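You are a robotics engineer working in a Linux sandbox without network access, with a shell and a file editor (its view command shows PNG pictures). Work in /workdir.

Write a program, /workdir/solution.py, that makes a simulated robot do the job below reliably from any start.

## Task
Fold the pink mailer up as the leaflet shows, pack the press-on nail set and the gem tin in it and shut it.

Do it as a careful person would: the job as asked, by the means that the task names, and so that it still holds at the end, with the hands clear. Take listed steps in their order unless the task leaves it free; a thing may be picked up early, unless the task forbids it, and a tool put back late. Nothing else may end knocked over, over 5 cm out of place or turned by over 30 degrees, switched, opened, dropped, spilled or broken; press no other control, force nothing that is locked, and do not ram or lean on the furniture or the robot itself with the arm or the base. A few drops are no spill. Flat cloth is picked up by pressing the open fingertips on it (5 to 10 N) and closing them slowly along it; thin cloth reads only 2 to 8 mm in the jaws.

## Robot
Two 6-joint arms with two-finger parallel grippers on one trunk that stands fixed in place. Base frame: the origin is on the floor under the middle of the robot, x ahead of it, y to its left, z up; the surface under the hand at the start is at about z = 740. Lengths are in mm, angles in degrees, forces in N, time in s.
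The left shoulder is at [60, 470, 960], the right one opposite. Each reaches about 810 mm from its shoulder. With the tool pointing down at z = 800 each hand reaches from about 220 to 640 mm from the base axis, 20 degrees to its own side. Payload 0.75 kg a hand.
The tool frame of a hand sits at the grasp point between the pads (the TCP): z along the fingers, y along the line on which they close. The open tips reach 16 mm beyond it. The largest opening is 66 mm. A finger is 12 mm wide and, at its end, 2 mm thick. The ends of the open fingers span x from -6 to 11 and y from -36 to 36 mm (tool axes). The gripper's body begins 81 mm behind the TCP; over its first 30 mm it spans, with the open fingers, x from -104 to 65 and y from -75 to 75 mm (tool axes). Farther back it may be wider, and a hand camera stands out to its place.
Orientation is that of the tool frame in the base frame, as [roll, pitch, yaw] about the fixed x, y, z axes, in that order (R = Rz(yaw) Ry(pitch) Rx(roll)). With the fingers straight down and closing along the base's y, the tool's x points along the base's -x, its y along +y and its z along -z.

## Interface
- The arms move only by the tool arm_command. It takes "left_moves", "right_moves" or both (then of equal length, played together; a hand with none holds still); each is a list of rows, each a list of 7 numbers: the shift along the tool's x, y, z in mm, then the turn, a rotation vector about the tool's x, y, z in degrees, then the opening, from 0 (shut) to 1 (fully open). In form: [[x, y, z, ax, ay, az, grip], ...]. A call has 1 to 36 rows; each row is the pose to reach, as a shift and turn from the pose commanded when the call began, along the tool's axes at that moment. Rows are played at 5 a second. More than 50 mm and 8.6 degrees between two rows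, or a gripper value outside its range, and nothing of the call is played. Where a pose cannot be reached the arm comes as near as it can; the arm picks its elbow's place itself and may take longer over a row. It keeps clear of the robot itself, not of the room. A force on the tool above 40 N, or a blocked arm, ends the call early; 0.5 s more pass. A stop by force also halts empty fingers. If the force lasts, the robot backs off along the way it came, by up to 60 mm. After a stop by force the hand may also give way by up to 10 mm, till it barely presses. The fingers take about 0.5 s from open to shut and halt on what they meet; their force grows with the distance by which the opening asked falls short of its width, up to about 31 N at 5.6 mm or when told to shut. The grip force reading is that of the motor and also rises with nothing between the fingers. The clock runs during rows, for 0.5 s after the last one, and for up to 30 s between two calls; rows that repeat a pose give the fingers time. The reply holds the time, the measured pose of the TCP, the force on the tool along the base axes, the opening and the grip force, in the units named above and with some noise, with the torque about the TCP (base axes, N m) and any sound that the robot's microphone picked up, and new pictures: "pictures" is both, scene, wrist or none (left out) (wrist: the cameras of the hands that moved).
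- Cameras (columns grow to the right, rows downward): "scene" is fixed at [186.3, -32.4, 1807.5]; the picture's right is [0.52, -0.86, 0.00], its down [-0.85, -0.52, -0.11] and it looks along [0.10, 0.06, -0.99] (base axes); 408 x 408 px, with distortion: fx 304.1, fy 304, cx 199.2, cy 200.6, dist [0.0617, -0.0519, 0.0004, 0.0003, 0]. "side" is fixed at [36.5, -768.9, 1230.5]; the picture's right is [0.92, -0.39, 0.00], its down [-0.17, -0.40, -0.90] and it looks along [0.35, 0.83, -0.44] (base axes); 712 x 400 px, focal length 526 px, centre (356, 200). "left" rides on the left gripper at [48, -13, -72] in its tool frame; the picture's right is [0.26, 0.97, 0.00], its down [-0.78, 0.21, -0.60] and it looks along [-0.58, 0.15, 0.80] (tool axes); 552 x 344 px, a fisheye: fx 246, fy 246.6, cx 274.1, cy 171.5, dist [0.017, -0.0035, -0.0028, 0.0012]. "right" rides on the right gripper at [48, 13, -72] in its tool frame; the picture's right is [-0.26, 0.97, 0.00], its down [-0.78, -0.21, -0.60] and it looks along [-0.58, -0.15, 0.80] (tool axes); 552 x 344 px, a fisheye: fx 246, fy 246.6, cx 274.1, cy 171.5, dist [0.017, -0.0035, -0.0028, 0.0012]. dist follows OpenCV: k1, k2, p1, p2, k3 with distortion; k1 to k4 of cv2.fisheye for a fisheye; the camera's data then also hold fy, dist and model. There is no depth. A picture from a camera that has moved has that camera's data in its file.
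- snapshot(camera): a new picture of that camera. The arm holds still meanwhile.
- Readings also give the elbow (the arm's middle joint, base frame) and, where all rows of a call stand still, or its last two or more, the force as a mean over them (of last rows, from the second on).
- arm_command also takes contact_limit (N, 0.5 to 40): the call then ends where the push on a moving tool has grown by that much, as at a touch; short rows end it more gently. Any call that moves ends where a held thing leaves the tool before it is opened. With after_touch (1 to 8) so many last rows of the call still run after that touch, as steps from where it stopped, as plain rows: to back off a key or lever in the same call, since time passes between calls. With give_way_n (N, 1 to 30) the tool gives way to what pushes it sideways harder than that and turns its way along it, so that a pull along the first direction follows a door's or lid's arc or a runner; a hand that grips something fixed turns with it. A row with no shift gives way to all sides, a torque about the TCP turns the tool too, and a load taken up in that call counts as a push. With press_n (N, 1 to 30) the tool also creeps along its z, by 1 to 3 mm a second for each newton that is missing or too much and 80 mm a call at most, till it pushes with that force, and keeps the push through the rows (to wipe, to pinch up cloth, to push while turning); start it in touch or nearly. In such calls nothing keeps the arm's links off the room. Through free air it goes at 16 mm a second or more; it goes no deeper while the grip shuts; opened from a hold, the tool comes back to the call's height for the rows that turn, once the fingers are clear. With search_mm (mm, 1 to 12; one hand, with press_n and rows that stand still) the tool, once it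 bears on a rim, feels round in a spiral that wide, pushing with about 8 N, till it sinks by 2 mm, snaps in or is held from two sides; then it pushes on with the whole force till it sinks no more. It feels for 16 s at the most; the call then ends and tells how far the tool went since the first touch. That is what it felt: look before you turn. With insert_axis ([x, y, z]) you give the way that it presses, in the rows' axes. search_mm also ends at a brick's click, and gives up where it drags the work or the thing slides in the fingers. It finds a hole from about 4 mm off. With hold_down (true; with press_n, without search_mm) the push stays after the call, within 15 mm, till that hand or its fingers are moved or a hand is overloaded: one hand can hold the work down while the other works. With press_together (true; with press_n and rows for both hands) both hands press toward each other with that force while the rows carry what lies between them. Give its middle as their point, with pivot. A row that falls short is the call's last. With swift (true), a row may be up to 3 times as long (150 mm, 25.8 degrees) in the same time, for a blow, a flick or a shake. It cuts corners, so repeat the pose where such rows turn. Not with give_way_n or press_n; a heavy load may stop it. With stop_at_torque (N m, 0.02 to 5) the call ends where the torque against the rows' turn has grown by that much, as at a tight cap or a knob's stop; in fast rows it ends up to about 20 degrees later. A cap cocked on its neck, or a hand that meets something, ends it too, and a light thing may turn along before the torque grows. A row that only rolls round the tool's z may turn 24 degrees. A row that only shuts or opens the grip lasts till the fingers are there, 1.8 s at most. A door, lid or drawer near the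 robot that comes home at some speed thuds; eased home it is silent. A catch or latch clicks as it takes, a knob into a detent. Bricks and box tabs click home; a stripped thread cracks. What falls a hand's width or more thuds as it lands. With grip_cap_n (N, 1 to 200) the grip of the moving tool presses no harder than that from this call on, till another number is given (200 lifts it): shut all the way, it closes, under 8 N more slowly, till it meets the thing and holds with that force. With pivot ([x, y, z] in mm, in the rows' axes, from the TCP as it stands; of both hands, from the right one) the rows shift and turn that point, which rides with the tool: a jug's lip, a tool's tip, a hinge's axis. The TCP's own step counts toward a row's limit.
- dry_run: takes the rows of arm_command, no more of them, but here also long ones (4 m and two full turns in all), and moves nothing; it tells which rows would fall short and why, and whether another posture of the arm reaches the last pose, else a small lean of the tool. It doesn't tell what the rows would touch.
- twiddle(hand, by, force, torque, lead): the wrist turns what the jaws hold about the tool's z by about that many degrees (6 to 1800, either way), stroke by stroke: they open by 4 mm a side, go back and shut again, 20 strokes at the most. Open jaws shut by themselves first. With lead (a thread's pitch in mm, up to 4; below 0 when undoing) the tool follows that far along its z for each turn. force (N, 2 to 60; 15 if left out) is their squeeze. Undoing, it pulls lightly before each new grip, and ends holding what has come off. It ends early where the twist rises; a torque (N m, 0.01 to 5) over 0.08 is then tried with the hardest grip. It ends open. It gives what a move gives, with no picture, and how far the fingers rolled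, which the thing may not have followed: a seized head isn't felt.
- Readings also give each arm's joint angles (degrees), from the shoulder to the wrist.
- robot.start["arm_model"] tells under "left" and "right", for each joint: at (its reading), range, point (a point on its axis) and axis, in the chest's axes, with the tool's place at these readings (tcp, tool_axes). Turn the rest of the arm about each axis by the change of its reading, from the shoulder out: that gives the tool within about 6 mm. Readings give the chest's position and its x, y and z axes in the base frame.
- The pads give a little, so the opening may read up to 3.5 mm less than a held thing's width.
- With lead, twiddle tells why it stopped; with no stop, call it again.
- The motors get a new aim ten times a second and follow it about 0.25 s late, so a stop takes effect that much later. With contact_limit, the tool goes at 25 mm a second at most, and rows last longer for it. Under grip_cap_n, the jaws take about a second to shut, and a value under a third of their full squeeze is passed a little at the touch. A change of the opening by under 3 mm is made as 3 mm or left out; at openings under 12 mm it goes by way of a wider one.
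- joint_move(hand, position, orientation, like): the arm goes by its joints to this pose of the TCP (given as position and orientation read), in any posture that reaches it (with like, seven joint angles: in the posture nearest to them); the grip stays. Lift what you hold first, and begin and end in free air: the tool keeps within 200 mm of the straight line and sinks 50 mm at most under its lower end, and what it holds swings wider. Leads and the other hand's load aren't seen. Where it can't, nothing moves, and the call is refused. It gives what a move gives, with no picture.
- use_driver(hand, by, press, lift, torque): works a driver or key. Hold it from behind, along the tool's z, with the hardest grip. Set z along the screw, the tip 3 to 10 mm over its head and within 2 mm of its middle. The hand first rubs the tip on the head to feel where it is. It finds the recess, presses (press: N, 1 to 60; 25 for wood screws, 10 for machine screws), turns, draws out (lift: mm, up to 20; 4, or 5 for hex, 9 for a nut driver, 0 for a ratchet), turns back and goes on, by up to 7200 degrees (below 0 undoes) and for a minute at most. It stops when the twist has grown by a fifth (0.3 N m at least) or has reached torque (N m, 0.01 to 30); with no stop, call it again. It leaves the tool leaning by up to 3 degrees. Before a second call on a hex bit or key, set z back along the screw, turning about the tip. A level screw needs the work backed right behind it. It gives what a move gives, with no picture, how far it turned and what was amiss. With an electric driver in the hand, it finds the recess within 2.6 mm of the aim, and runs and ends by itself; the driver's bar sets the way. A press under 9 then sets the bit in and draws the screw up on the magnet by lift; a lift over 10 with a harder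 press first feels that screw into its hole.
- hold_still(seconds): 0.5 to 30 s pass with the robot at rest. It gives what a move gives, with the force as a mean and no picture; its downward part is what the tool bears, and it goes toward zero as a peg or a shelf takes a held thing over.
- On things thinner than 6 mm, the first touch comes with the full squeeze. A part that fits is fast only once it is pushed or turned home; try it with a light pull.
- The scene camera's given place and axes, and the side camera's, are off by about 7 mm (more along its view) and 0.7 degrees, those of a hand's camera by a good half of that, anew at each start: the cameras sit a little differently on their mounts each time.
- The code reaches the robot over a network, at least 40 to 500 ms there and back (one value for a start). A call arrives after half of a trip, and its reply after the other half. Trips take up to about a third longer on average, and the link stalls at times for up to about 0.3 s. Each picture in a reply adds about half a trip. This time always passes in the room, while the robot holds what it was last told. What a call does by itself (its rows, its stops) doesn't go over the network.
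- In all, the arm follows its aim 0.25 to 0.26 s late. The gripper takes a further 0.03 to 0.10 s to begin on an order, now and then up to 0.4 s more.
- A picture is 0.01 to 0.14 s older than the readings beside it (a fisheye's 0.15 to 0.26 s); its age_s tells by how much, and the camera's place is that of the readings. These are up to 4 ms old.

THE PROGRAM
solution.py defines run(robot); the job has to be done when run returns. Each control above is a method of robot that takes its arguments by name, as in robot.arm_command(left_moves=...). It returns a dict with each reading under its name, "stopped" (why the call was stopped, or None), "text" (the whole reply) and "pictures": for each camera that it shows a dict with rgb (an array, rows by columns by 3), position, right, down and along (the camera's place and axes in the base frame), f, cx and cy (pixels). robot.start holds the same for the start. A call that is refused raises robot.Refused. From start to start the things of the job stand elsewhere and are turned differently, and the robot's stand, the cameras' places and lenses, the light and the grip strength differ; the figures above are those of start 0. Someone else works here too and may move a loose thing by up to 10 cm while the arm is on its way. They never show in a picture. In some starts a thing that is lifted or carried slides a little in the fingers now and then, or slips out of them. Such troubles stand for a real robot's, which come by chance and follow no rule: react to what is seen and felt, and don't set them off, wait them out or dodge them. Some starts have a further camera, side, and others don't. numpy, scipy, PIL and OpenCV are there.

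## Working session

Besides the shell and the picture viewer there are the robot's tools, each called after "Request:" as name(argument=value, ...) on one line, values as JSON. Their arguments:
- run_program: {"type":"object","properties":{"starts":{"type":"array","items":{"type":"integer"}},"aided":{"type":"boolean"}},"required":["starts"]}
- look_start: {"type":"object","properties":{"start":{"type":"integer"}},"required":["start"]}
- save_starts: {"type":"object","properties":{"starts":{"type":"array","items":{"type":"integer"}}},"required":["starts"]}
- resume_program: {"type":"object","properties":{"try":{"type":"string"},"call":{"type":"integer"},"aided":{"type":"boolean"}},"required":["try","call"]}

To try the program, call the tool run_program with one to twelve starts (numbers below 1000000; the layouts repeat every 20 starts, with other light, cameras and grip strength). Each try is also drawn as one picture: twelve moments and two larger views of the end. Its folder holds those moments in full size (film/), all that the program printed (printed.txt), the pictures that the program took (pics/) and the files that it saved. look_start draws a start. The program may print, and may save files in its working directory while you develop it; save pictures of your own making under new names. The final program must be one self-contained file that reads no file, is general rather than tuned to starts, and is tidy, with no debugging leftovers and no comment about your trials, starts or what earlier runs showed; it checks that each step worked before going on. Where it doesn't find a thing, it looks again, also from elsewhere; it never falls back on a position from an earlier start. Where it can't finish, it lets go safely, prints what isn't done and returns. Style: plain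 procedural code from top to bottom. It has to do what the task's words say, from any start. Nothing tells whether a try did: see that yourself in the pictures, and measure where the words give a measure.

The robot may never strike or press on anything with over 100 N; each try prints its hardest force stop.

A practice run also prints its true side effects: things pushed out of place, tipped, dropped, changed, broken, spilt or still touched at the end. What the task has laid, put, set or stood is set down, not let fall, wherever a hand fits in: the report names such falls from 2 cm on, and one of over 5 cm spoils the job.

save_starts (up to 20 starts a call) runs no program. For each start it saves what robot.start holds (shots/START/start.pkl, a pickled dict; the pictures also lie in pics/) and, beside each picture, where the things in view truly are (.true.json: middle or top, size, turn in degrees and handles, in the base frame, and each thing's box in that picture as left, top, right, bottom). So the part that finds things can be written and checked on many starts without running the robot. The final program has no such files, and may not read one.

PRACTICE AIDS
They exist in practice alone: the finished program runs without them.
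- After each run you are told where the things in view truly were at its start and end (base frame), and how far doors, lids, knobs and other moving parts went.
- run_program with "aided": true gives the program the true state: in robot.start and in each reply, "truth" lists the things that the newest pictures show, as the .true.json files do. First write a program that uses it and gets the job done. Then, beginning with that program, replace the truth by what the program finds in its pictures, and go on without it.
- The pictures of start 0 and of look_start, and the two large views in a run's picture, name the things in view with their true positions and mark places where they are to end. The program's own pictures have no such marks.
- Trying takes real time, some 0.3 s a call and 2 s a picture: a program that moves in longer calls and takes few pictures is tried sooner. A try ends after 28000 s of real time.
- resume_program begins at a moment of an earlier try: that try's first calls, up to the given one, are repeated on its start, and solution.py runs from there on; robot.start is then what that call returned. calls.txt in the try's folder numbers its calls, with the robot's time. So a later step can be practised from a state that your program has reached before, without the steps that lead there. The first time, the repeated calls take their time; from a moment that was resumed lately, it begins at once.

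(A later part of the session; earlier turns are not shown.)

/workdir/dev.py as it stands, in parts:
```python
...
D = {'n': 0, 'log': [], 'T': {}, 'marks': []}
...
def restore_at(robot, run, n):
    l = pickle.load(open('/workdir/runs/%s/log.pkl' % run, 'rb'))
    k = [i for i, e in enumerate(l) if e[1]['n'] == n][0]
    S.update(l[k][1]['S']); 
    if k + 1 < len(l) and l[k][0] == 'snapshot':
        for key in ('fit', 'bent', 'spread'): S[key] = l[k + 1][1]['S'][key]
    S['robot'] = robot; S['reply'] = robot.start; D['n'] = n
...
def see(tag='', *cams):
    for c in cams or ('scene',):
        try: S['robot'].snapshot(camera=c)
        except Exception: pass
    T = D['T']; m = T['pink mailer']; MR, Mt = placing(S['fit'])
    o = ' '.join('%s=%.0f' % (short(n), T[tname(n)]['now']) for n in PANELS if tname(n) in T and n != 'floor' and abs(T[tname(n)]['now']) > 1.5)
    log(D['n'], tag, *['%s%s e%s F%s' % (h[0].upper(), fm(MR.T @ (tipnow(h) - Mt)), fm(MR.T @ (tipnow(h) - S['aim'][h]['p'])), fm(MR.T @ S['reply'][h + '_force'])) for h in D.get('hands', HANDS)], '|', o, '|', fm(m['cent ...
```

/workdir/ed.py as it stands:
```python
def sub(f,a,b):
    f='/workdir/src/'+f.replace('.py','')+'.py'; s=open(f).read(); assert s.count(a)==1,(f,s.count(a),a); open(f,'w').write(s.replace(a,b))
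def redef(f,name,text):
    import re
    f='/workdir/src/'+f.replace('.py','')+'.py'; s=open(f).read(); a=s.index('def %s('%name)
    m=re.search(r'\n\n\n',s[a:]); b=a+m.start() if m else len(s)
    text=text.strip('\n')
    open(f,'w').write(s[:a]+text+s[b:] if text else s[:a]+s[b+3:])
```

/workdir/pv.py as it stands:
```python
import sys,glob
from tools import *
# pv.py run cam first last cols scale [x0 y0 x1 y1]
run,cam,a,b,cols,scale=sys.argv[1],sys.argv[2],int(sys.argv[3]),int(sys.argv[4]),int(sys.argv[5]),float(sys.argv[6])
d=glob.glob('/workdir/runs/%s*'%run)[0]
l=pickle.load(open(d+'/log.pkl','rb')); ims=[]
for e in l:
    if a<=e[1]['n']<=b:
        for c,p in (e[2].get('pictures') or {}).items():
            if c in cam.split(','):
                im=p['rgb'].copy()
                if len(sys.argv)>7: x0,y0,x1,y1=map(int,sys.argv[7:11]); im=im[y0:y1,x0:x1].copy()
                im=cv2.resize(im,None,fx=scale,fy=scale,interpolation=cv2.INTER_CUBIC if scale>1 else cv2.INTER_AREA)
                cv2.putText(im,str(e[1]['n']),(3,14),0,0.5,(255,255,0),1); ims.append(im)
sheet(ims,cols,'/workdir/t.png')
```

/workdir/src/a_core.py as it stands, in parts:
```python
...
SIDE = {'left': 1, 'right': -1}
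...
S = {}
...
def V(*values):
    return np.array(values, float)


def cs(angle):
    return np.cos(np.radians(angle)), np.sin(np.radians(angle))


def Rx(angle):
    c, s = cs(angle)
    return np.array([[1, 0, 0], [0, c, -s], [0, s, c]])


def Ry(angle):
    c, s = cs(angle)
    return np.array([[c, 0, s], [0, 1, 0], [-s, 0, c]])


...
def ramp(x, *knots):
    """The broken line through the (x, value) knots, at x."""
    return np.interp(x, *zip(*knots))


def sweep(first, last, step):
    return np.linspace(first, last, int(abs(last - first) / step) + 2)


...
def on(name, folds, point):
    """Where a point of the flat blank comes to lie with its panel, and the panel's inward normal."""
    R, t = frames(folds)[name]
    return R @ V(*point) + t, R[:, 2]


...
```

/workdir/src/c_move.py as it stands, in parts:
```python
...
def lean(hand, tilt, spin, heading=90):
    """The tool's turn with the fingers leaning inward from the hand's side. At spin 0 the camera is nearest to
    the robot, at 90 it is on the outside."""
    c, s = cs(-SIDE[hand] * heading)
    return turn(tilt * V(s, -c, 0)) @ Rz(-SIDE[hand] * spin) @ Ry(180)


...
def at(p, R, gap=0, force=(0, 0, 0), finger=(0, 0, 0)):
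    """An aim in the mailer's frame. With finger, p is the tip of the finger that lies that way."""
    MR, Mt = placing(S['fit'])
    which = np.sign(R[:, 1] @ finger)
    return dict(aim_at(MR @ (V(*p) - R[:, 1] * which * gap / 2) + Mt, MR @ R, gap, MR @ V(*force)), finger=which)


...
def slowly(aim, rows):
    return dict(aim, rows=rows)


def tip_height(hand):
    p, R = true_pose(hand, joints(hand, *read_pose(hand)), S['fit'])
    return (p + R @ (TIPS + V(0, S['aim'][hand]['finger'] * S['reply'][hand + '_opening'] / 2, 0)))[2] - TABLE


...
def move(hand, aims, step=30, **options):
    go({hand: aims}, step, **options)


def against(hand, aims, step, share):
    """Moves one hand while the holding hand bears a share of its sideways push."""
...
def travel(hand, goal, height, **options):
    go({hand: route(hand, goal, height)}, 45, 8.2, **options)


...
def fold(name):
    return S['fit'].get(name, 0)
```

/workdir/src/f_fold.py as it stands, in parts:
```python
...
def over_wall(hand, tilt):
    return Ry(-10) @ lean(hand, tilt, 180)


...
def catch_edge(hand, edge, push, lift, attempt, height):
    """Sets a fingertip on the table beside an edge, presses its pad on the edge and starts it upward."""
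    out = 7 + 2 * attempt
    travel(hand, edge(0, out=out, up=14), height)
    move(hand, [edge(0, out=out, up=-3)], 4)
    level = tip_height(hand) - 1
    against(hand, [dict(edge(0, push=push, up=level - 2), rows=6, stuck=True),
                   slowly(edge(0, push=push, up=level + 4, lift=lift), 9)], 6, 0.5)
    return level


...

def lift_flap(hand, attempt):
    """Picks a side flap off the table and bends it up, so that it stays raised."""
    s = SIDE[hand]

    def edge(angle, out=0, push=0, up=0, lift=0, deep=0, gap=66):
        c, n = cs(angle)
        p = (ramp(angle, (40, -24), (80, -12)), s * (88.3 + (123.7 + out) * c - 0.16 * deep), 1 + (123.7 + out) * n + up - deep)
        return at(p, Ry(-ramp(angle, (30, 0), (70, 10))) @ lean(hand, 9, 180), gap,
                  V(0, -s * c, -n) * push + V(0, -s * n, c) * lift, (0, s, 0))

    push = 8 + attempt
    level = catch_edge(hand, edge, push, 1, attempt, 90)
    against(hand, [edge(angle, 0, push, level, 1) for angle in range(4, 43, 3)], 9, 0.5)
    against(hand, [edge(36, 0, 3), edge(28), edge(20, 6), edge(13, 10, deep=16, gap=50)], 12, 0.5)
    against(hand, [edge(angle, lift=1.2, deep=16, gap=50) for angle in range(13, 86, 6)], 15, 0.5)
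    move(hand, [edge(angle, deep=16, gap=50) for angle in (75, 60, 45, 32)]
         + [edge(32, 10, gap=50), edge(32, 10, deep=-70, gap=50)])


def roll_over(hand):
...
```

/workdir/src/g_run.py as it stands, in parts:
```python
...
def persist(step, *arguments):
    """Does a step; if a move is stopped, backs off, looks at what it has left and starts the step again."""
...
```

```bash
cd /workdir && for r in 040 041 042; do echo == $r; sed 's/ lfe=[0-9]* lbe=[0-9]*//; s/ rfe=[0-9]* rbe=[0-9]*//' runs/${r}_start18/log.txt | cut -c1-175; done; cat e35.py e36.py 2>/dev/null | head -40
```

```text
== 040
198 b104 L(21 60 166)e(2 3 -3)F(13 -5 -5) | fw=74 bw=69 l=13 | (387 -3 742) -95.0 
201 back L(90 158 163)e(-4 0 -4)F(12 -2 -4) | fw=74 bw=91 l=2 | (387 -3 742) -95.0 
206 f96 L(-52 41 45)e(-4 -0 -2)F(4 -9 -3) | fw=93 bw=91 l=2 | (387 -3 742) -96.0 
209 front L(-72 39 114)e(-1 1 -3)F(0 -1 -6) | fw=93 bw=91 l=2 | (388 -3 742) -96.0 
214 hold L(-72 35 118)e(0 1 1)F(3 -2 -4) R(2 -39 5)e(4 -5 1)F(-2 -3 26) | fw=93 bw=90 l=2 | (390 1 741) -95.0 
down [-26.  218.3   0.1]
edge [-25.1 210.8  -0.2]
up [-25.3 210.7   4.3]
221 lifted L(-29 176 78)e(-6 -7 -1)F(2 2 -5) | fw=93 bw=90 l=2 low=29 lwt=17 liw=12 | (390 2 741) -95.0 
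223 left L(-26 214 16)e(-2 -2 1)F(0 -2 4) | fw=93 bw=90 l=2 low=8 lwt=4 | (390 2 741) -95.0 
226 raised L(-13 97 109)e(-1 0 1)F(-6 8 1) | fw=93 bw=90 l=2 low=78 lwt=12 liw=7 | (390 2 741) -95.0 
228 rest L(-25 194 131)e(-2 0 0)F(-0 -1 -5) | fw=93 bw=90 l=2 low=78 lwt=6 | (390 2 741) -95.0 
230 free L(-24 193 132)e(-1 0 1)F(0 -2 -4) R(1 -42 130)e(3 -8 -4)F(1 -1 -4) | fw=93 bw=90 l=2 low=38 lwt=6 | (390 2 741) -95.0 
235 on R(8 -70 60)e(6 -2 3)F(-5 -4 11) | fw=93 bw=86 l=2 low=38 lwt=6 | (390 2 742) -95.0 
240 a90 L(-4 96 99)e(-2 -0 1)F(-6 8 2) | fw=93 bw=86 l=2 low=81 lwt=11 liw=6 | (391 1 742) -95.0 
243 b60 L(-3 50 87)e(-1 -1 2)F(-6 7 3) | fw=93 bw=86 l=2 low=90 lwt=47 liw=14 | (389 0 741) -94.0 
246 b130 L(-2 50 42)e(0 -2 4)F(-6 7 5) | fw=91 bw=86 l=2 low=88 lwt=91 liw=36 | (389 0 742) -94.0 
249 b170 L(0 69 35)e(2 -4 10)F(-6 6 9) | fw=91 bw=87 l=2 low=89 lwt=98 liw=63 | (390 -1 741) -94.0 
250 p L(1 69 35)e(3 -4 10)F(-5 6 12) R(10 -69 59)e(7 -2 3)F(-2 -1 11) | fw=91 bw=87 l=2 low=89 lwt=97 liw=63 | (390 -1 741) -94.0 
253 pinch 18.0 17.4 L(1 69 35)e(3 -4 10)F(-5 6 12) | fw=91 bw=87 l=2 low=89 lwt=97 liw=64 | (390 -1 741) -94.0 
== 041
248 low L(2 50 13)e(-0 -2 3)F(-6 6 4) | fw=91 bw=86 l=2 low=89 lwt=98 liw=52 | (389 0 742) -94.0 
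249 g30 31.0 0.3 L(2 59 10)e(0 -1 -0)F(6 -6 -2) | fw=91 bw=86 l=2 low=89 lwt=98 liw=62 | (389 -1 742) -94.0 
250  L(2 59 10)e(0 -1 -0)F(6 -6 -2) | fw=91 bw=86 l=2 low=89 lwt=98 liw=62 | (389 -1 742) -94.0 
left tool 251
252 g22 21.2 4.8 L(2 67 10)e(-0 -2 -0)F(5 -7 -5) | fw=91 bw=87 l=2 low=89 lwt=82 liw=86 | (389 0 741) -94.0 
253  L(2 67 10)e(-0 -2 -0)F(5 -7 -5) | fw=91 bw=87 l=2 low=89 lwt=82 liw=86 | (389 0 741) -94.0 
254 g16 17.1 4.9 L(2 71 10)e(-0 -3 -0)F(8 -11 -0) | fw=91 bw=87 l=2 low=89 lwt=75 liw=97 | (389 0 741) -93.0 
255  L(2 71 10)e(-0 -3 -0)F(8 -11 -0) | fw=91 bw=87 l=2 low=89 lwt=75 liw=97 | (389 0 741) -93.0 
left tool 256
257 g11 11.0 1.3 L(1 78 9)e(-1 -1 -1)F(6 -9 -5) | fw=91 bw=87 l=2 low=90 lwt=70 liw=108 | (389 2 741) -94.0 
258  L(1 78 9)e(-1 -1 -1)F(6 -9 -5) | fw=91 bw=87 l=2 low=90 lwt=70 liw=108 | (389 2 741) -94.0 
259 g7 8.7 13.5 L(2 81 9)e(0 -1 -1)F(7 -11 -1) | fw=91 bw=87 l=2 low=90 lwt=71 liw=109 | (389 3 742) -94.0 
260  L(2 81 9)e(0 -1 -1)F(7 -11 -1) | fw=91 bw=87 l=2 low=90 lwt=71 liw=109 | (389 3 742) -94.0 
261 open L(2 81 10)e(0 3 -0)F(-3 2 -2) R(7 -67 60)e(5 0 3)F(-0 -0 10) | fw=91 bw=88 l=2 low=90 lwt=77 liw=103 | (390 3 742) -94.0 
262  L(2 81 10)e(0 3 -0)F(-3 2 -2) | fw=91 bw=88 l=2 low=90 lwt=77 liw=103 | (390 3 742) -94.0 
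263 open L(1 71 10)e(-1 1 -0)F(-0 1 -2) R(7 -67 60)e(5 0 3)F(-0 0 10) | fw=91 bw=88 l=2 low=90 lwt=77 liw=102 | (390 3 742) -94.0 
266  L(1 71 10)e(-1 1 -0)F(-0 1 -2) | fw=91 bw=88 l=2 low=90 lwt=77 liw=102 | (390 3 742) -94.0 
== 042
269 free L(4 72 90)e(1 0 -0)F(-1 -1 -5) R(1 -110 126)e(-0 -2 -1)F(5 5 -6) | fw=91 bw=88 low=90 lwt=78 liw=101 | (390 3 741) -94.0 
272 hold L(-0 29 4)e(-0 1 0)F(1 0 18) R(-0 -111 127)e(-1 -3 -0)F(4 3 -5) | fw=91 bw=88 low=90 lwt=78 liw=101 | (390 3 741) -94.0 
down [ -26.5 -221.2    1. ]
edge [ -25.4 -211.2    1. ]
up [ -26.  -211.     5.5]
278 lifted R(-27 -177 79)e(-3 5 -1)F(0 -1 -6) | fw=91 bw=88 low=90 lwt=78 liw=101 row=30 rwt=16 riw=12 | (390 3 741) -94.0 
280 left R(-23 -217 17)e(1 -1 2)F(1 2 4) | fw=91 bw=88 low=90 lwt=78 liw=101 row=9 rwt=4 | (390 3 741) -94.0 
283 raised R(-12 -98 108)e(-0 -2 0)F(-4 -10 -0) | fw=91 bw=88 low=90 lwt=78 liw=101 row=79 rwt=10 riw=6 | (390 3 741) -94.0 
285 rest R(-25 -197 131)e(-2 -3 0)F(-1 1 -5) | fw=91 bw=88 low=90 lwt=78 liw=101 row=79 rwt=5 | (390 3 741) -94.0 
287 free L(-0 30 131)e(-0 2 -3)F(0 0 -5) R(-24 -198 132)e(-1 -3 1)F(-1 1 -4) | fw=91 bw=88 low=90 lwt=78 liw=101 row=79 rwt=5 | (390 4 741) -94.0 
291 on L(2 66 64)e(-0 -2 2)F(-6 2 12) | fw=91 bw=89 low=90 lwt=94 liw=85 row=79 rwt=5 | (390 4 742) -94.0  heard: click
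295 a90 R(-2 -98 98)e(0 -2 0)F(-5 -9 2) | fw=91 bw=89 low=90 lwt=94 liw=85 row=83 rwt=9 riw=5 | (390 4 742) -94.0 
297 low R(3 -51 12)e(1 0 2)F(-0 -1 6) | fw=91 bw=89 low=90 lwt=94 liw=85 row=89 rwt=98 riw=52 | (390 4 742) -94.0 
299 pinch 8.7 8.9 R(3 -82 8)e(1 1 -2)F(7 12 -6) | fw=91 bw=89 low=90 lwt=94 liw=85 row=90 rwt=73 riw=107 | (390 4 742) -95.0 
302 out R(3 -75 86)e(0 -3 -4)F(-0 1 -5) | fw=91 bw=89 low=90 lwt=94 liw=85 row=90 rwt=78 riw=101 | (390 4 741) -95.0 
306 on R(2 -67 63)e(-0 0 1)F(-6 -4 14) | fw=91 bw=89 low=90 lwt=94 liw=85 row=90 rwt=94 riw=85 | (390 4 741) -95.0  heard: click
311 done R(1 -128 132)e(-2 -1 -0)F(5 5 -5) | fw=91 bw=89 low=90 lwt=94 liw=85 row=90 rwt=94 riw=85 | (391 4 741) -95.0 
SOUND 289 heard: click
SOUND 304 heard: click
def main(robot):
    init(robot,(40,246)); h='left'; o='right'
    go(left=[clamp(h,50,25,42),clamp(h,52,10,39)],step=8); see('low',h,h=h)
    for gap in (30,22,16,11,7):
        go(left=[dict(clamp(h,90-gap,10,gap),n=3)]); st('g%d %.1f %.1f'%(gap,S['r']['left_opening'],S['r']['left_finger_force']),[h]); see('',h,h=h)
    go(left=[dict(clamp(h,78,10,14),n=4)]); st('open'); see('',h,h=h)
    go(left=[dict(clamp(h,70,10,30),n=4)]); st('open'); see('',h,'scene','side',h=h)
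def main(robot):
    init(robot,(41,266)); h='left'; o='right'
    go(left=[clamp(h,72,90,28)]); unhold(o,(0,-40,0),70); sync(); st('free')
    floor_hold(h); lift_flap(o); unhold(h,(0,0,0),130); sync(); st('free')
    rest_on(h,62,40,10); do_hem(o)
    rest_on(o,62,40,12); unhold(o,(0,-60,0),70); unhold(h,(0,60,0),70); sync(); see('done','side')
    sounds()
```

```bash
cd /workdir && cat > t1.py <<'E'
from ed import *
redef('f_fold','lift_flap','''def lift_flap(hand, attempt):
    """Picks a side flap off the table by its edge, kinking it in the middle, and bends it up to stay raised."""
    s = SIDE[hand]

    def finger(y, z, gap=50, force=(0, -1, 0)):
        R = Ry(-ramp(y, (130, 10), (195, 0))) @ lean(hand, 9, 180)
        return at((ramp(y, (110, -12), (183, -24)), s * y, z), R, gap, V(1, s, 1) * force, (0, s, 0))

    def edge(angle, out=0, push=0, up=0, lift=0):
        c, n = cs(angle)
        return finger(150.6 + (61.4 + out) * c, 1 + (61.4 + out) * n + up, 66, Rx(angle) @ V(0, -push, lift))

    push = 8 + attempt
    level = catch_edge(hand, edge, push, 1, attempt, 90)
    against(hand, [edge(angle, 0, push * ramp(angle, (30, 1), (50, 0.6)), level, 1) for angle in range(8, 51, 6)], 7, 0.5)
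    arc = [(178, 47), (165, 58), (150, 72), (135, 86), (120, 97), (108, 103), (95, 106)]
    against(hand, [finger(*point) for point in arc], 12, 0.5)
    move(hand, [finger(y, z, force=0) for y, z in ((130, 95), (170, 72), (212, 60), (212, 140))])
''')
sub('f_fold',"move(hand, [edge(0, out=out, up=-3)], 4)","move(hand, [edge(0, out=out, up=-6)], 4)")
sub('f_fold',"level = tip_height(hand) - 1","level = tip_height(hand)")
E
python3 t1.py && cat > x2.py <<'E'
def main(robot):
    restore_at(robot,'057_start11',282)
    real=against
    def spy(hand,aims,*a):
        real(hand,aims,*a); D['hands']=[hand]; see('',hand)
    globals()['against']=spy
    persist(fold_side,'left',False); see('left')
    persist(fold_side,'right',True); see('right')
E
./mk x2.py
```

```text
(no output)
```

Request:
resume_program(try="057_start11", call=282, aided=true)

```text
start 11: the program ran to its end; ended at 973 s after 123 calls; force stops 4, the hardest at 43 N; side effects: none; picture: runs/060_start11/film.png
truly, at the start (base frame, mm): pink mailer middle [355.0, -54.0, 741.0], turned -56.0 degrees; press-on nail set middle [300.0, -265.0, 748.0], turned 140.0 degrees; pink mailer inside top [358.0, -52.0, 743.0], turned -56.0 degrees; gem tin middle [278.0, 295.0, 748.0], turned -71.0 degrees; pink mailer left back ear middle [361.0, 79.0, 741.0], turned to 0.0 degrees (shut 90.0, open 0.0); pink mailer left inner wall middle [252.0, 97.0, 741.0], turned to -0.0 degrees (shut 90.0, open 0.0); pink mailer left wall top middle [270.0, 70.0, 741.0], turned to -0.0 degrees (shut 90.0, open 0.0); pink mailer left outer wall middle [289.0, 43.0, 741.0], turned to -0.0 degrees (shut 90.0, open 0.0); pink mailer left lid wing middle [433.0, 117.0, 741.0], turned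 to 0.0 degrees (shut 90.0, open 0.0); pink mailer right front ear middle [349.0, -188.0, 741.0], turned to -0.0 degrees (shut 90.0, open 0.0); pink mailer right outer wall middle [421.0, -152.0, 741.0], turned to -0.0 degrees (shut 90.0, open 0.0); pink mailer right wall top middle [440.0, -179.0, 741.0], turned to -0.0 degrees (shut 90.0, open 0.0); pink mailer right inner wall middle [458.0, -206.0, 741.0], turned to -0.0 degrees (shut 90.0, open 0.0); pink mailer back wall middle [422.0, -9.0, 741.0], turned to -0.0 degrees (shut 90.0, open 0.0); pink mailer left front ear middle [229.0, -10.0, 741.0], turned to -0.0 degrees (shut 90.0, open 0.0); pink mailer front wall middle [288.0, -100.0, 741.0], turned to 0.0 degrees (shut 90.0, open 0.0)
truly, at the end (base frame, mm): pink mailer middle [467.0, -24.0, 741.0], turned -98.0 degrees; press-on nail set middle [317.0, -359.0, 748.0], turned 137.0 degrees; pink mailer inside top [471.0, -24.0, 743.0], turned -98.0 degrees; gem tin middle [278.0, 295.0, 748.0], turned -71.0 degrees; pink mailer right lid wing middle [512.0, -130.0, 850.0], turned to -1.4 degrees (shut 90.0, open 0.0); pink mailer right inner wall middle [441.0, -204.0, 742.0], turned to 0.0 degrees (shut 90.0, open 0.0); pink mailer left wall top middle [487.0, 112.0, 780.0], turned to 44.2 degrees (shut 90.0, open 0.0); pink mailer right wall top middle [445.0, -173.0, 742.0], turned to 0.4 degrees (shut 90.0, open 0.0); pink mailer left inner wall middle [484.0, 90.0, 801.0], turned to 59.9 degrees (shut 90.0, open 0.0); pink mailer right front ear middle [418.0, -109.0, 773.0], turned to 71.8 degrees (shut 90.0, open 0.0); pink mailer right outer wall middle [450.0, -140.0, 742.0], turned to 0.1 degrees (shut 90.0, open 0.0); pink mailer right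 back ear middle [486.0, -117.0, 771.0], turned to 78.1 degrees (shut 90.0, open 0.0); pink mailer left lid wing middle [540.0, 65.0, 850.0], turned to -0.2 degrees (shut 90.0, open 0.0); pink mailer left outer wall middle [484.0, 88.0, 759.0], turned to 36.1 degrees (shut 90.0, open 0.0); pink mailer left front ear middle [445.0, 73.0, 773.0], turned to 69.9 degrees (shut 90.0, open 0.0); pink mailer left back ear middle [512.0, 60.0, 771.0], turned to 79.2 degrees (shut 90.0, open 0.0)
truly, parts that move: pink mailer left back ear turns from 90 (shut) to 0 (open) degrees: 0 at the start, 0 to 141.5 on the way, 79.2 at the end; pink mailer left inner wall turns from 90 (shut) to 0 (open) degrees: -0 at the start, -0 to 112.2 on the way, 59.9 at the end; pink mailer left wall top turns from 90 (shut) to 0 (open) degrees: -0 at the start, -0 to 69.8 on the way, 44.2 at the end; pink mailer left outer wall turns from 90 (shut) to 0 (open) degrees: -0 at the start, -0.1 to 89.9 on the way, 36.1 at the end; pink mailer left lid wing turns from 90 (shut) to 0 (open) degrees: 0 at the start, -0.2 to 0 on the way, -0.2 at the end; pink mailer right front ear turns from 90 (shut) to 0 (open) degrees: -0 at the start, -0 to 79.6 on the way, 71.8 at the end; pink mailer right outer wall turns from 90 (shut) to 0 (open) degrees: -0 at the start, -0 to 6.2 on the way, 0.1 at the end; pink mailer right wall top turns from 90 (shut) to 0 (open) degrees: -0 at the start, -0 to 0.5 on the way, 0.4 at the end
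```

```bash
cd /workdir && ./lg 060 | sed -E 's/ [lr][fb]e=[0-9/]+//g'
```

```text
== 060_start11
282 ## fold_side left False t=707
287 see sl (393 -1 -2)e(-1.8 1.8 0.4) d0.01
291  L(-27 177 9) e(-3 -2 1) F(7 2 -5) | f=85 b=85 l=4 low=2 | (395 -3 741) -2.0
293  L(-26 159 49) e(-2 2 -2) F(-1 5 -4) | f=85 b=85 l=4 low=5 lwt=28 liw=15 | (395 -3 741) -2.0
295  L(-14 72 109) e(-1 2 -1) F(-7 11 -1) | f=82 b=81 l=4 low=72 lwt=24 liw=9 | (395 -3 741) -2.0
299 see sl (393 -1 -1)e(-1.9 2.1 0.5) low=36/72 lwt=11/13 liw=0/3 d0.01
303 see sl (395 1 -1)e(-2.2 2.4 0.6) low=35/72 liw=0/3 d0.01
308 see sl (394 1 -2)e(-2.9 2.5 0.4) low=35/72 liw=0/3 d0.01
316 LOST sl (394 1 -2)e(-7.9 -11.5 1.4) TILT6 low=90/50 lwt=88/37 liw=90/60 row=0/6 d0.05
319 see sl (399 8 -3)e(-3.1 -5.2 -0.5) TILT6 low=62/50 lwt=28/37 liw=1/60 row=0/6 d0.06
322 STOP row 17 (left hand): the force at 43 N 
330 see slr (404 11 -3)e(-2.0 0.8 0.7) low=63/50 lwt=30/37 liw=3/60 d0.04
335 see sl (410 16 -4)e(-2.1 1.7 0.4) low=62/50 lwt=32/37 liw=4/60 d0.01
339 see sl (410 15 -3)e(-2.0 1.8 0.6) low=61/50 lwt=32/37 liw=5/60 d0.01
344 see sl (412 17 -2)e(-1.7 2.2 0.1) low=59/50 lwt=34/37 liw=7/60 d0.01
347 STOP row 17 (left hand): the force at 40 N 
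355 see slr (423 0 -3)e(-3.0 1.2 0.2) low=57/39 lwt=33/44 liw=7/60 d0.04
360 see sl (430 4 -3)e(-2.3 1.4 0.1) low=57/39 lwt=33/44 liw=7/60 d0.01
364 see sl (429 3 -3)e(-3.1 2.0 0.1) low=57/39 lwt=33/44 liw=7/60 d0.01
369 see sl (433 5 -1)e(-3.2 2.6 -0.0) low=54/39 lwt=35/44 liw=10/60 d0.02
372 STOP row 17 (left hand): the force at 40 N 
380 see slr (444 -10 -5)e(-2.6 1.9 0.3) b=83/87 low=52/37 lwt=36/44 liw=11/60 d0.03
385 see sl (450 -6 -5)e(-3.0 1.9 0.2) low=51/37 lwt=37/44 liw=12/60 d0.01
389 see sl (449 -7 -5)e(-2.9 2.4 0.2) low=47/37 lwt=40/44 liw=16/60 d0.01
394 see sl (453 -6 -3)e(-3.1 3.3 0.6) liw=22/60 d0.01
397 STOP row 17 (left hand): the force at 40 N 
405 see slr (465 -22 -8)e(-2.2 2.5 -0.1) lwt=48/44 liw=24/60 d0.02
Traceback (most recent call last):
  File "solution.py", line 1389, in run
    try: (globals().get('main') or real_run)(spy)
  File "solution.py", line 1428, in main
    persist(fold_side,'left',False); see('left')
  File "solution.py", line 1393, in _persist
    mark(step.__name__ + ' ' + ' '.join(map(str, a))); return real_persist(step, *a)
  File "solution.py", line 1307, in persist
    raise Unfinished(f'the hands keep being stopped ({reason})')
<run_path>.Unfinished: the hands keep being stopped (row 17 (left hand): the force at 40 N 
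```

```bash
cd /workdir && cat > x2.py <<'E'
def main(robot):
    restore_at(robot,'060_start11',308); hand='left'; s=1
    outer, top, inner = (f'{hand} {name}' for name in ('outer wall', 'wall top', 'inner wall'))
    def behind(angle, push=1, out=0):
        c, n = cs(angle)
        p = V(-2, s * (88.3 + 124 * c), 124 * n) + Rx(-12 * s) @ V(0, s * (13 + out), -24)
        return at(p, over_wall(hand, 12), 0, V(0, -s * n, c) * push)
    def upon(bend):
        folds = {outer: 91, top: min(bend, 88), inner: max(0, bend - 88)}
        p, normal = on(inner, folds, (-2, s * 190.1, -ramp(bend, (0, 7), (40, 3), (90, 1), (130, 0))))
        gap = bend * 50 / 60 if bend < 60 else min(66, 90 - s * p[1] + ramp(bend, (90, 10), (130, 4)))
        return at(p, over_wall(hand, ramp(bend, (0, 12), (60, 5), (110, 5), (170, 0))), gap, 1.5 * normal, (0, -s, 0))
    def pinch(y, z, gap):
        return at((2, s * y, z), over_wall(hand, 0), gap, finger=(0, -s, 0))
    C=('scene','right','left')
    see('hold',*C)
    first = min(45, fold(outer))
    travel(hand, behind(first, 0, 10), 135)
    move(hand, [behind(angle) for angle in sweep(first, 90, 9)]); see('a90',*C)
    for part in ((10,20,30),(40,50,60),(75,90),(100,110,120)):
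        move(hand, [upon(bend) for bend in part],10); see('b%d'%part[-1],*C)
    move(hand,[pinch(48, 35, 45)],10); see('p35',*C)
    move(hand,[pinch(52, 9, 39)], 10); see('p9',*C)
E
./mk x2.py
```

```text
(no output)
```

Request:
resume_program(try="060_start11", call=308, aided=true)

```text
start 11: the program ran to its end; ended at 781 s after 32 calls; force stops 0; side effects: order box left side is still touched; order box left inner is still touched; order box right back ear is still touched; picture: runs/061_start11/film.png
truly, at the start (base frame, mm): pink mailer middle [355.0, -54.0, 741.0], turned -56.0 degrees; press-on nail set middle [300.0, -265.0, 748.0], turned 140.0 degrees; pink mailer inside top [358.0, -52.0, 743.0], turned -56.0 degrees; gem tin middle [278.0, 295.0, 748.0], turned -71.0 degrees; pink mailer left back ear middle [361.0, 79.0, 741.0], turned to 0.0 degrees (shut 90.0, open 0.0); pink mailer left inner wall middle [252.0, 97.0, 741.0], turned to -0.0 degrees (shut 90.0, open 0.0); pink mailer left wall top middle [270.0, 70.0, 741.0], turned to -0.0 degrees (shut 90.0, open 0.0); pink mailer left outer wall middle [289.0, 43.0, 741.0], turned to -0.0 degrees (shut 90.0, open 0.0); pink mailer left lid wing middle [433.0, 117.0, 741.0], turned to 0.0 degrees (shut 90.0, open 0.0); pink mailer right front ear middle [349.0, -188.0, 741.0], turned to -0.0 degrees (shut 90.0, open 0.0); pink mailer right outer wall middle [421.0, -152.0, 741.0], turned to -0.0 degrees (shut 90.0, open 0.0); pink mailer right wall top middle [440.0, -179.0, 741.0], turned to -0.0 degrees (shut 90.0, open 0.0); pink mailer right inner wall middle [458.0, -206.0, 741.0], turned to -0.0 degrees (shut 90.0, open 0.0); pink mailer back wall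 middle [422.0, -9.0, 741.0], turned to -0.0 degrees (shut 90.0, open 0.0); pink mailer left front ear middle [229.0, -10.0, 741.0], turned to -0.0 degrees (shut 90.0, open 0.0); pink mailer front wall middle [288.0, -100.0, 741.0], turned to 0.0 degrees (shut 90.0, open 0.0)
truly, at the end (base frame, mm): pink mailer middle [395.0, -2.0, 742.0], turned -90.0 degrees; press-on nail set middle [317.0, -359.0, 748.0], turned 137.0 degrees; pink mailer inside top [399.0, -2.0, 743.0], turned -90.0 degrees; gem tin middle [278.0, 295.0, 748.0], turned -71.0 degrees; pink mailer left inner wall middle [395.0, 65.0, 778.0], turned to 75.9 degrees (shut 90.0, open 0.0); pink mailer left outer wall middle [395.0, 86.0, 771.0], turned to 88.9 degrees (shut 90.0, open 0.0); pink mailer left wall top middle [395.0, 84.0, 802.0], turned to 73.3 degrees (shut 90.0, open 0.0); pink mailer left front ear middle [361.0, 83.0, 773.0], turned to 89.2 degrees (shut 90.0, open 0.0); pink mailer left back ear middle [429.0, 82.0, 773.0], turned to 90.5 degrees (shut 90.0, open 0.0); pink mailer right back ear middle [430.0, -90.0, 773.0], turned to 83.0 degrees (shut 90.0, open 0.0); pink mailer right front ear middle [361.0, -91.0, 773.0], turned to 79.6 degrees (shut 90.0, open 0.0); pink mailer right lid wing middle [464.0, -101.0, 849.0], turned to -0.0 degrees (shut 90.0, open 0.0); pink mailer right outer wall middle [395.0, -120.0, 742.0], turned to 0.2 degrees (shut 90.0, open 0.0); pink mailer front wall middle [339.0, -3.0, 770.0], turned to 80.9 degrees (shut 90.0, open 0.0); pink mailer back wall middle [452.0, -2.0, 771.0], turned to 79.2 degrees (shut 90.0, open 0.0); pink mailer right wall top middle [395.0, -153.0, 742.0], turned to 0.5 degrees (shut 90.0, open 0.0)
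truly, parts that move: pink mailer left back ear turns from 90 (shut) to 0 (open) degrees: 0 at the start, 0 to 91.2 on the way, 90.5 at the end; pink mailer left inner wall turns from 90 (shut) to 0 (open) degrees: -0 at the start, -0 to 75.9 on the way, 75.9 at the end; pink mailer left wall top turns from 90 (shut) to 0 (open) degrees: -0 at the start, -0 to 78 on the way, 73.3 at the end; pink mailer left outer wall turns from 90 (shut) to 0 (open) degrees: -0 at the start, -0 to 90.4 on the way, 88.9 at the end; pink mailer left lid wing turns from 90 (shut) to 0 (open) degrees: 0 at the start, -0.2 to 0 on the way, -0.2 at the end; pink mailer right front ear turns from 90 (shut) to 0 (open) degrees: -0 at the start, -0 to 79.6 on the way, 79.6 at the end; pink mailer right outer wall turns from 90 (shut) to 0 (open) degrees: -0 at the start, -0 to 0.2 on the way, 0.2 at the end; pink mailer right wall top turns from 90 (shut) to 0 (open) degrees: -0 at the start, -0 to 0.5 on the way, 0.5 at the end
```

```bash
cd /workdir && ./lg 061; python3 pv.py 061 right 308 350 4 0.65
```

```text
== 061_start11
311 hold L(-2 239 139) e(-2 -1 4) F(-2 0 0) R(5 -68 58) e(1 -0 -0) F(-7 -4 10) | f=82 b=79 l=4 lwt=13 liw=3 rfe=80 rbe=80 | (397 -1 742) -2.0
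316 a90 L(-4 97 99) e(-2 0 1) F(-8 10 1) R(6 -67 58) e(2 0 0) F(-4 -2 8) | f=82 b=79 l=4 lfe=85 lbe=84 low=72 lwt=24 liw=9 rfe=80 rbe=81 | (397 -1 742) -2.0
320 b30 L(-3 83 100) e(-2 1 1) F(-7 10 2) R(6 -67 58) e(2 1 0) F(-4 -2 9) | f=82 b=79 l=4 lfe=89 lbe=89 low=88 lwt=22 liw=8 rfe=80 rbe=82 | (396 -1 742) -1.0
324 b60 L(-3 77 85) e(-1 1 2) F(-7 10 3) R(6 -67 58) e(2 1 0) F(-4 -2 8) | f=82 b=79 l=4 lfe=90 lbe=90 low=90 lwt=41 liw=14 rfe=80 rbe=82 | (395 -2 741) 0.0
328 b90 L(-2 70 62) e(-0 -2 2) F(-3 4 6) R(6 -67 58) e(2 1 0) F(-4 -2 9) | f=81 b=79 l=4 lfe=90 lbe=91 low=90 lwt=58 liw=31 rfe=80 rbe=83 | (394 -2 742) 0.0
332 b120 L(-2 71 45) e(-0 -1 3) F(-6 7 5) R(6 -67 58) e(2 1 0) F(-4 -2 8) | f=81 b=79 l=4 lfe=89 lbe=89 low=87 lwt=78 liw=41 rfe=80 rbe=83 | (395 -2 741) 0.0
336 p35 L(1 69 38) e(-1 -2 3) F(-6 9 3) R(6 -67 58) e(2 1 0) F(-4 -2 8) | f=81 b=79 l=4 lfe=89 lbe=89 low=88 lwt=76 liw=52 rfe=80 rbe=83 | (395 -2 742) 0.0
340 p9 L(4 68 15) e(2 -3 6) F(2 -3 5) R(6 -67 58) e(2 1 0) F(-4 -2 8) | f=81 b=79 l=4 lfe=89 lbe=91 low=89 lwt=73 liw=76 rfe=80 rbe=83 | (395 -2 742) 0.0
```

View /workdir/t.png

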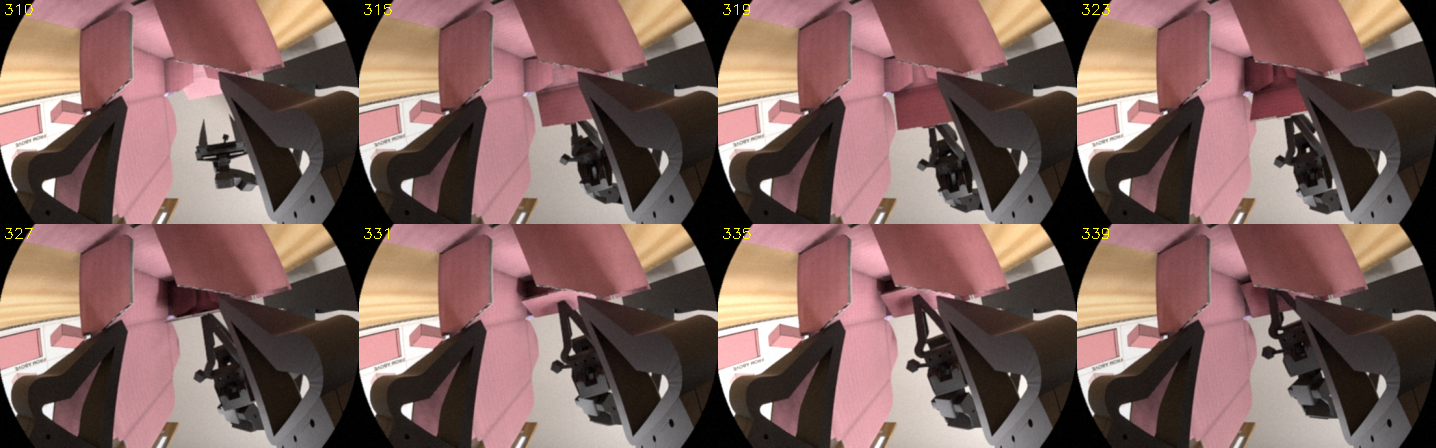

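```bash
cd /workdir && cat > x2.py <<'E'
def main(robot):
    restore_at(robot,'061_start11',340); hand='left'; s=1
    def pinch(y, z, gap, force=(0,0,0)):
        return at((2, s * y, z), over_wall(hand, 0), gap, force, finger=(0, -s, 0))
    C=('scene','right','left'); D['hands']=[hand]
    def st(tag): see(tag+' g%.1f f%.0f'%(S['reply']['left_opening'],S['reply']['left_finger_force']),*C)
    for gap in (25,18,12,7):
        move(hand, [slowly(pinch(90 - gap, 14, gap), 3)]); st('g%d'%gap)
    move(hand, [slowly(pinch(86, 14, 4), 3)]); st('g4')
    for z,F in ((12,4),(10,8),(8,12)):
        move(hand, [slowly(pinch(86, z, 4,(0,0,-F)), 4)]); st('down%d'%F)
    move(hand, [slowly(pinch(72, 10, 28), 4)]); st('open')
E
./mk x2.py
```

```text
(no output)
```

Request:
resume_program(try="061_start11", call=340, aided=true)

```text
start 11: the program ran to its end; ended at 797 s after 36 calls; force stops 0; side effects: order box left inner is still touched; order box right back ear is still touched; picture: runs/062_start11/film.png
truly, at the start (base frame, mm): pink mailer middle [355.0, -54.0, 741.0], turned -56.0 degrees; press-on nail set middle [300.0, -265.0, 748.0], turned 140.0 degrees; pink mailer inside top [358.0, -52.0, 743.0], turned -56.0 degrees; gem tin middle [278.0, 295.0, 748.0], turned -71.0 degrees; pink mailer left back ear middle [361.0, 79.0, 741.0], turned to 0.0 degrees (shut 90.0, open 0.0); pink mailer left inner wall middle [252.0, 97.0, 741.0], turned to -0.0 degrees (shut 90.0, open 0.0); pink mailer left wall top middle [270.0, 70.0, 741.0], turned to -0.0 degrees (shut 90.0, open 0.0); pink mailer left outer wall middle [289.0, 43.0, 741.0], turned to -0.0 degrees (shut 90.0, open 0.0); pink mailer left lid wing middle [433.0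, 117.0, 741.0], turned to 0.0 degrees (shut 90.0, open 0.0); pink mailer right front ear middle [349.0, -188.0, 741.0], turned to -0.0 degrees (shut 90.0, open 0.0); pink mailer right outer wall middle [421.0, -152.0, 741.0], turned to -0.0 degrees (shut 90.0, open 0.0); pink mailer right wall top middle [440.0, -179.0, 741.0], turned to -0.0 degrees (shut 90.0, open 0.0); pink mailer right inner wall middle [458.0, -206.0, 741.0], turned to -0.0 degrees (shut 90.0, open 0.0); pink mailer back wall middle [422.0, -9.0, 741.0], turned to -0.0 degrees (shut 90.0, open 0.0); pink mailer left front ear middle [229.0, -10.0, 741.0], turned to -0.0 degrees (shut 90.0, open 0.0); pink mailer front wall middle [288.0, -100.0, 741.0], turned to 0.0 degrees (shut 90.0, open 0.0)
truly, at the end (base frame, mm): pink mailer middle [399.0, 3.0, 742.0], turned -92.0 degrees; press-on nail set middle [317.0, -359.0, 748.0], turned 137.0 degrees; pink mailer inside top [403.0, 3.0, 743.0], turned -92.0 degrees; gem tin middle [278.0, 295.0, 748.0], turned -71.0 degrees; pink mailer left outer wall middle [402.0, 92.0, 771.0], turned to 89.5 degrees (shut 90.0, open 0.0); pink mailer left inner wall middle [402.0, 82.0, 775.0], turned to 107.1 degrees (shut 90.0, open 0.0); pink mailer left front ear middle [368.0, 90.0, 773.0], turned to 89.4 degrees (shut 90.0, open 0.0); pink mailer left wall top middle [402.0, 89.0, 802.0], turned to 66.1 degrees (shut 90.0, open 0.0); pink mailer left back ear middle [436.0, 87.0, 773.0], turned to 89.4 degrees (shut 90.0, open 0.0); pink mailer right front ear middle [362.0, -84.0, 773.0], turned to 79.5 degrees (shut 90.0, open 0.0); pink mailer right back ear middle [431.0, -89.0, 773.0], turned to 73.6 degrees (shut 90.0, open 0.0); pink mailer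 right outer wall middle [395.0, -115.0, 742.0], turned to 0.7 degrees (shut 90.0, open 0.0); pink mailer right lid wing middle [461.0, -97.0, 850.0], turned to -0.0 degrees (shut 90.0, open 0.0); pink mailer right wall top middle [394.0, -147.0, 742.0], turned to 0.5 degrees (shut 90.0, open 0.0); pink mailer front wall middle [343.0, 5.0, 770.0], turned to 81.1 degrees (shut 90.0, open 0.0); pink mailer back wall middle [455.0, 2.0, 771.0], turned to 81.1 degrees (shut 90.0, open 0.0)
truly, parts that move: pink mailer left back ear turns from 90 (shut) to 0 (open) degrees: 0 at the start, 0 to 91.2 on the way, 89.4 at the end; pink mailer left inner wall turns from 90 (shut) to 0 (open) degrees: -0 at the start, -0 to 112.2 on the way, 107.1 at the end; pink mailer left wall top turns from 90 (shut) to 0 (open) degrees: -0 at the start, -0 to 78 on the way, 66.1 at the end; pink mailer left outer wall turns from 90 (shut) to 0 (open) degrees: -0 at the start, -0 to 90.4 on the way, 89.5 at the end; pink mailer left lid wing turns from 90 (shut) to 0 (open) degrees: 0 at the start, -0.2 to 0 on the way, -0.2 at the end; pink mailer right front ear turns from 90 (shut) to 0 (open) degrees: -0 at the start, -0 to 79.6 on the way, 79.5 at the end; pink mailer right outer wall turns from 90 (shut) to 0 (open) degrees: -0 at the start, -0 to 0.8 on the way, 0.7 at the end; pink mailer right wall top turns from 90 (shut) to 0 (open) degrees: -0 at the start, -0 to 0.5 on the way, 0.5 at the end
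```

```bash
cd /workdir && ./lg 062; python3 pv.py 062 left 340 390 5 1 150 40 400 260
```

```text
== 062_start11
344 g25 g25.1 f1 L(2 74 13) e(-0 -3 -1) F(7 -10 -5) | f=81 b=79 lfe=89 lbe=89 low=89 lwt=70 liw=95 rfe=80 rbe=88 | (395 -6 742) 1.0
348 g18 g18.0 f1 L(0 77 14) e(-2 -4 0) F(5 -11 -5) | f=81 b=80 lfe=89 lbe=89 low=89 lwt=70 liw=102 rfe=80 rbe=88 | (396 -5 742) 0.0
352 g12 g10.5 f2 L(2 80 14) e(-0 -4 0) F(8 -13 -4) | f=81 b=80 lfe=90 lbe=90 low=90 lwt=69 liw=110 rfe=80 rbe=87 | (396 -4 742) 0.0
356 g7 g8.7 f15 L(2 82 15) e(-0 -4 1) F(8 -12 1) | f=81 b=80 lfe=90 lbe=90 low=90 lwt=68 liw=112 rfe=80 rbe=86 | (397 -3 742) 0.0 1
360 g4 g8.4 f25 L(3 84 15) e(1 -4 1) F(6 -10 -0) | f=81 b=81 lfe=90 lbe=90 low=90 lwt=68 liw=112 rfe=80 rbe=82 | (397 -1 742) -1.0 1
364 down4 g8.4 f25 L(3 85 13) e(1 -3 1) F(4 -7 0) | f=81 b=81 lfe=90 lbe=90 low=90 lwt=68 liw=112 rfe=80 rbe=80 | (397 0 742) -1.0
368 down8 g8.4 f24 L(3 85 13) e(1 -3 3) F(5 -7 8) | f=81 b=81 lfe=90 lbe=90 low=90 lwt=68 liw=112 rfe=80 rbe=80 | (397 0 741) -1.0
372 down12 g8.4 f25 L(3 85 13) e(1 -3 5) F(-0 -3 18) | f=81 b=81 lfe=90 lbe=90 low=90 lwt=68 liw=112 rfe=80 rbe=80 | (397 0 741) -1.0
376 open g28.2 f0 L(-0 91 3) e(-2 5 -7) F(-3 4 -2) | f=81 b=81 lfe=89 lbe=89 low=90 lwt=66 liw=107 rfe=80 rbe=74 | (399 3 742) -2.0
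```

View /workdir/t.png

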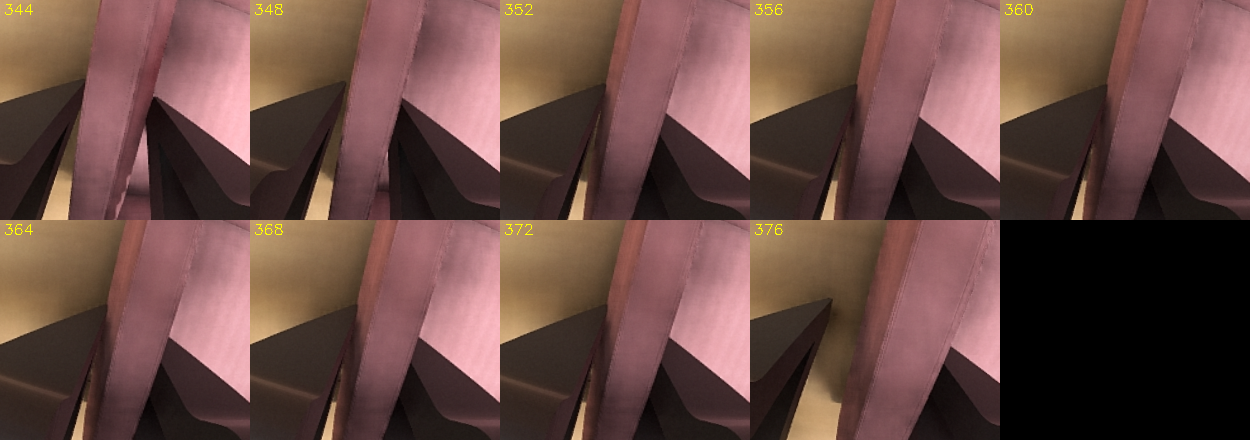

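```bash
cd /workdir && cat > x2.py <<'E'
def main(robot):
    restore_at(robot,'061_start11',340); hand='left'; s=1
    def pinch(y, z, gap, force=(0,0,0)):
        return at((2, s * y, z), over_wall(hand, 0), gap, force, finger=(0, -s, 0))
    C=('scene','right','left'); D['hands']=[hand]
    def st(tag): see(tag+' g%.1f f%.0f'%(S['reply']['left_opening'],S['reply']['left_finger_force']),*C)
    move(hand, [slowly(pinch(90 - gap, 15, gap), 2) for gap in (32,25,18,13)]); st('g13')
    move(hand, [slowly(pinch(85, 15, 0), 5)],grip_cap_n=6); st('cap')
    for z,F in ((12,4),(9,8),(7,11),(7,15)):
        move(hand, [slowly(pinch(85, z, 0,(0,0,-F)), 4)]); st('down%d'%F)
    move(hand, [slowly(pinch(85, 8, 0), 2),slowly(pinch(72, 10, 26), 4)],grip_cap_n=200); st('open')
    move(hand, [pinch(72, 90, 26)]); st('out')
E
./mk x2.py
```

```text
(no output)
```

Request:
resume_program(try="061_start11", call=340, aided=true)

```text
start 11: the program ran to its end; ended at 797 s after 32 calls; force stops 0; side effects: order box left roll is still touched; order box right back ear is still touched; picture: runs/063_start11/film.png
truly, at the start (base frame, mm): pink mailer middle [355.0, -54.0, 741.0], turned -56.0 degrees; press-on nail set middle [300.0, -265.0, 748.0], turned 140.0 degrees; pink mailer inside top [358.0, -52.0, 743.0], turned -56.0 degrees; gem tin middle [278.0, 295.0, 748.0], turned -71.0 degrees; pink mailer left back ear middle [361.0, 79.0, 741.0], turned to 0.0 degrees (shut 90.0, open 0.0); pink mailer left inner wall middle [252.0, 97.0, 741.0], turned to -0.0 degrees (shut 90.0, open 0.0); pink mailer left wall top middle [270.0, 70.0, 741.0], turned to -0.0 degrees (shut 90.0, open 0.0); pink mailer left outer wall middle [289.0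, 43.0, 741.0], turned to -0.0 degrees (shut 90.0, open 0.0); pink mailer left lid wing middle [433.0, 117.0, 741.0], turned to 0.0 degrees (shut 90.0, open 0.0); pink mailer right front ear middle [349.0, -188.0, 741.0], turned to -0.0 degrees (shut 90.0, open 0.0); pink mailer right outer wall middle [421.0, -152.0, 741.0], turned to -0.0 degrees (shut 90.0, open 0.0); pink mailer right wall top middle [440.0, -179.0, 741.0], turned to -0.0 degrees (shut 90.0, open 0.0); pink mailer right inner wall middle [458.0, -206.0, 741.0], turned to -0.0 degrees (shut 90.0, open 0.0); pink mailer back wall middle [422.0, -9.0, 741.0], turned to -0.0 degrees (shut 90.0, open 0.0); pink mailer left front ear middle [229.0, -10.0, 741.0], turned to -0.0 degrees (shut 90.0, open 0.0); pink mailer front wall middle [288.0, -100.0, 741.0], turned to 0.0 degrees (shut 90.0, open 0.0)
truly, at the end (base frame, mm): pink mailer middle [398.0, 7.0, 755.0], turned -98.0 degrees; press-on nail set middle [317.0, -359.0, 748.0], turned 137.0 degrees; pink mailer inside top [402.0, 7.0, 756.0], turned -98.0 degrees; gem tin middle [278.0, 295.0, 748.0], turned -71.0 degrees; pink mailer left wall top middle [411.0, 99.0, 829.0], turned to 42.5 degrees (shut 90.0, open 0.0); pink mailer left inner wall middle [407.0, 69.0, 825.0], turned to 67.0 degrees (shut 90.0, open 0.0); pink mailer right back ear middle [422.0, -93.0, 772.0], turned to 70.1 degrees (shut 90.0, open 0.0); pink mailer left front ear middle [376.0, 92.0, 799.0], turned to 86.0 degrees (shut 90.0, open 0.0); pink mailer left outer wall middle [410.0, 98.0, 797.0], turned to 75.0 degrees (shut 90.0, open 0.0); pink mailer right front ear middle [353.0, -80.0, 774.0], turned to 78.8 degrees (shut 90.0, open 0.0); pink mailer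 left back ear middle [444.0, 84.0, 798.0], turned to 85.4 degrees (shut 90.0, open 0.0); pink mailer right outer wall middle [383.0, -109.0, 743.0], turned to 8.2 degrees (shut 90.0, open 0.0); pink mailer right lid wing middle [454.0, -114.0, 846.0], turned to -0.4 degrees (shut 90.0, open 0.0); pink mailer right wall top middle [378.0, -141.0, 743.0], turned to 0.5 degrees (shut 90.0, open 0.0); pink mailer left lid wing middle [479.0, 80.0, 874.0], turned to -0.2 degrees (shut 90.0, open 0.0); pink mailer back wall middle [454.0, -4.0, 783.0], turned to 79.0 degrees (shut 90.0, open 0.0)
truly, parts that move: pink mailer left back ear turns from 90 (shut) to 0 (open) degrees: 0 at the start, 0 to 90.6 on the way, 85.4 at the end; pink mailer left inner wall turns from 90 (shut) to 0 (open) degrees: -0 at the start, -0 to 111.8 on the way, 67 at the end; pink mailer left wall top turns from 90 (shut) to 0 (open) degrees: -0 at the start, -0 to 73.3 on the way, 42.5 at the end; pink mailer left outer wall turns from 90 (shut) to 0 (open) degrees: -0 at the start, -0 to 90 on the way, 75 at the end; pink mailer left lid wing turns from 90 (shut) to 0 (open) degrees: 0 at the start, -0.2 to 0 on the way, -0.2 at the end; pink mailer right front ear turns from 90 (shut) to 0 (open) degrees: -0 at the start, -0 to 79.6 on the way, 78.8 at the end; pink mailer right outer wall turns from 90 (shut) to 0 (open) degrees: -0 at the start, -0 to 8.2 on the way, 8.2 at the end; pink mailer right wall top turns from 90 (shut) to 0 (open) degrees: -0 at the start, -0 to 0.5 on the way, 0.5 at the end
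```

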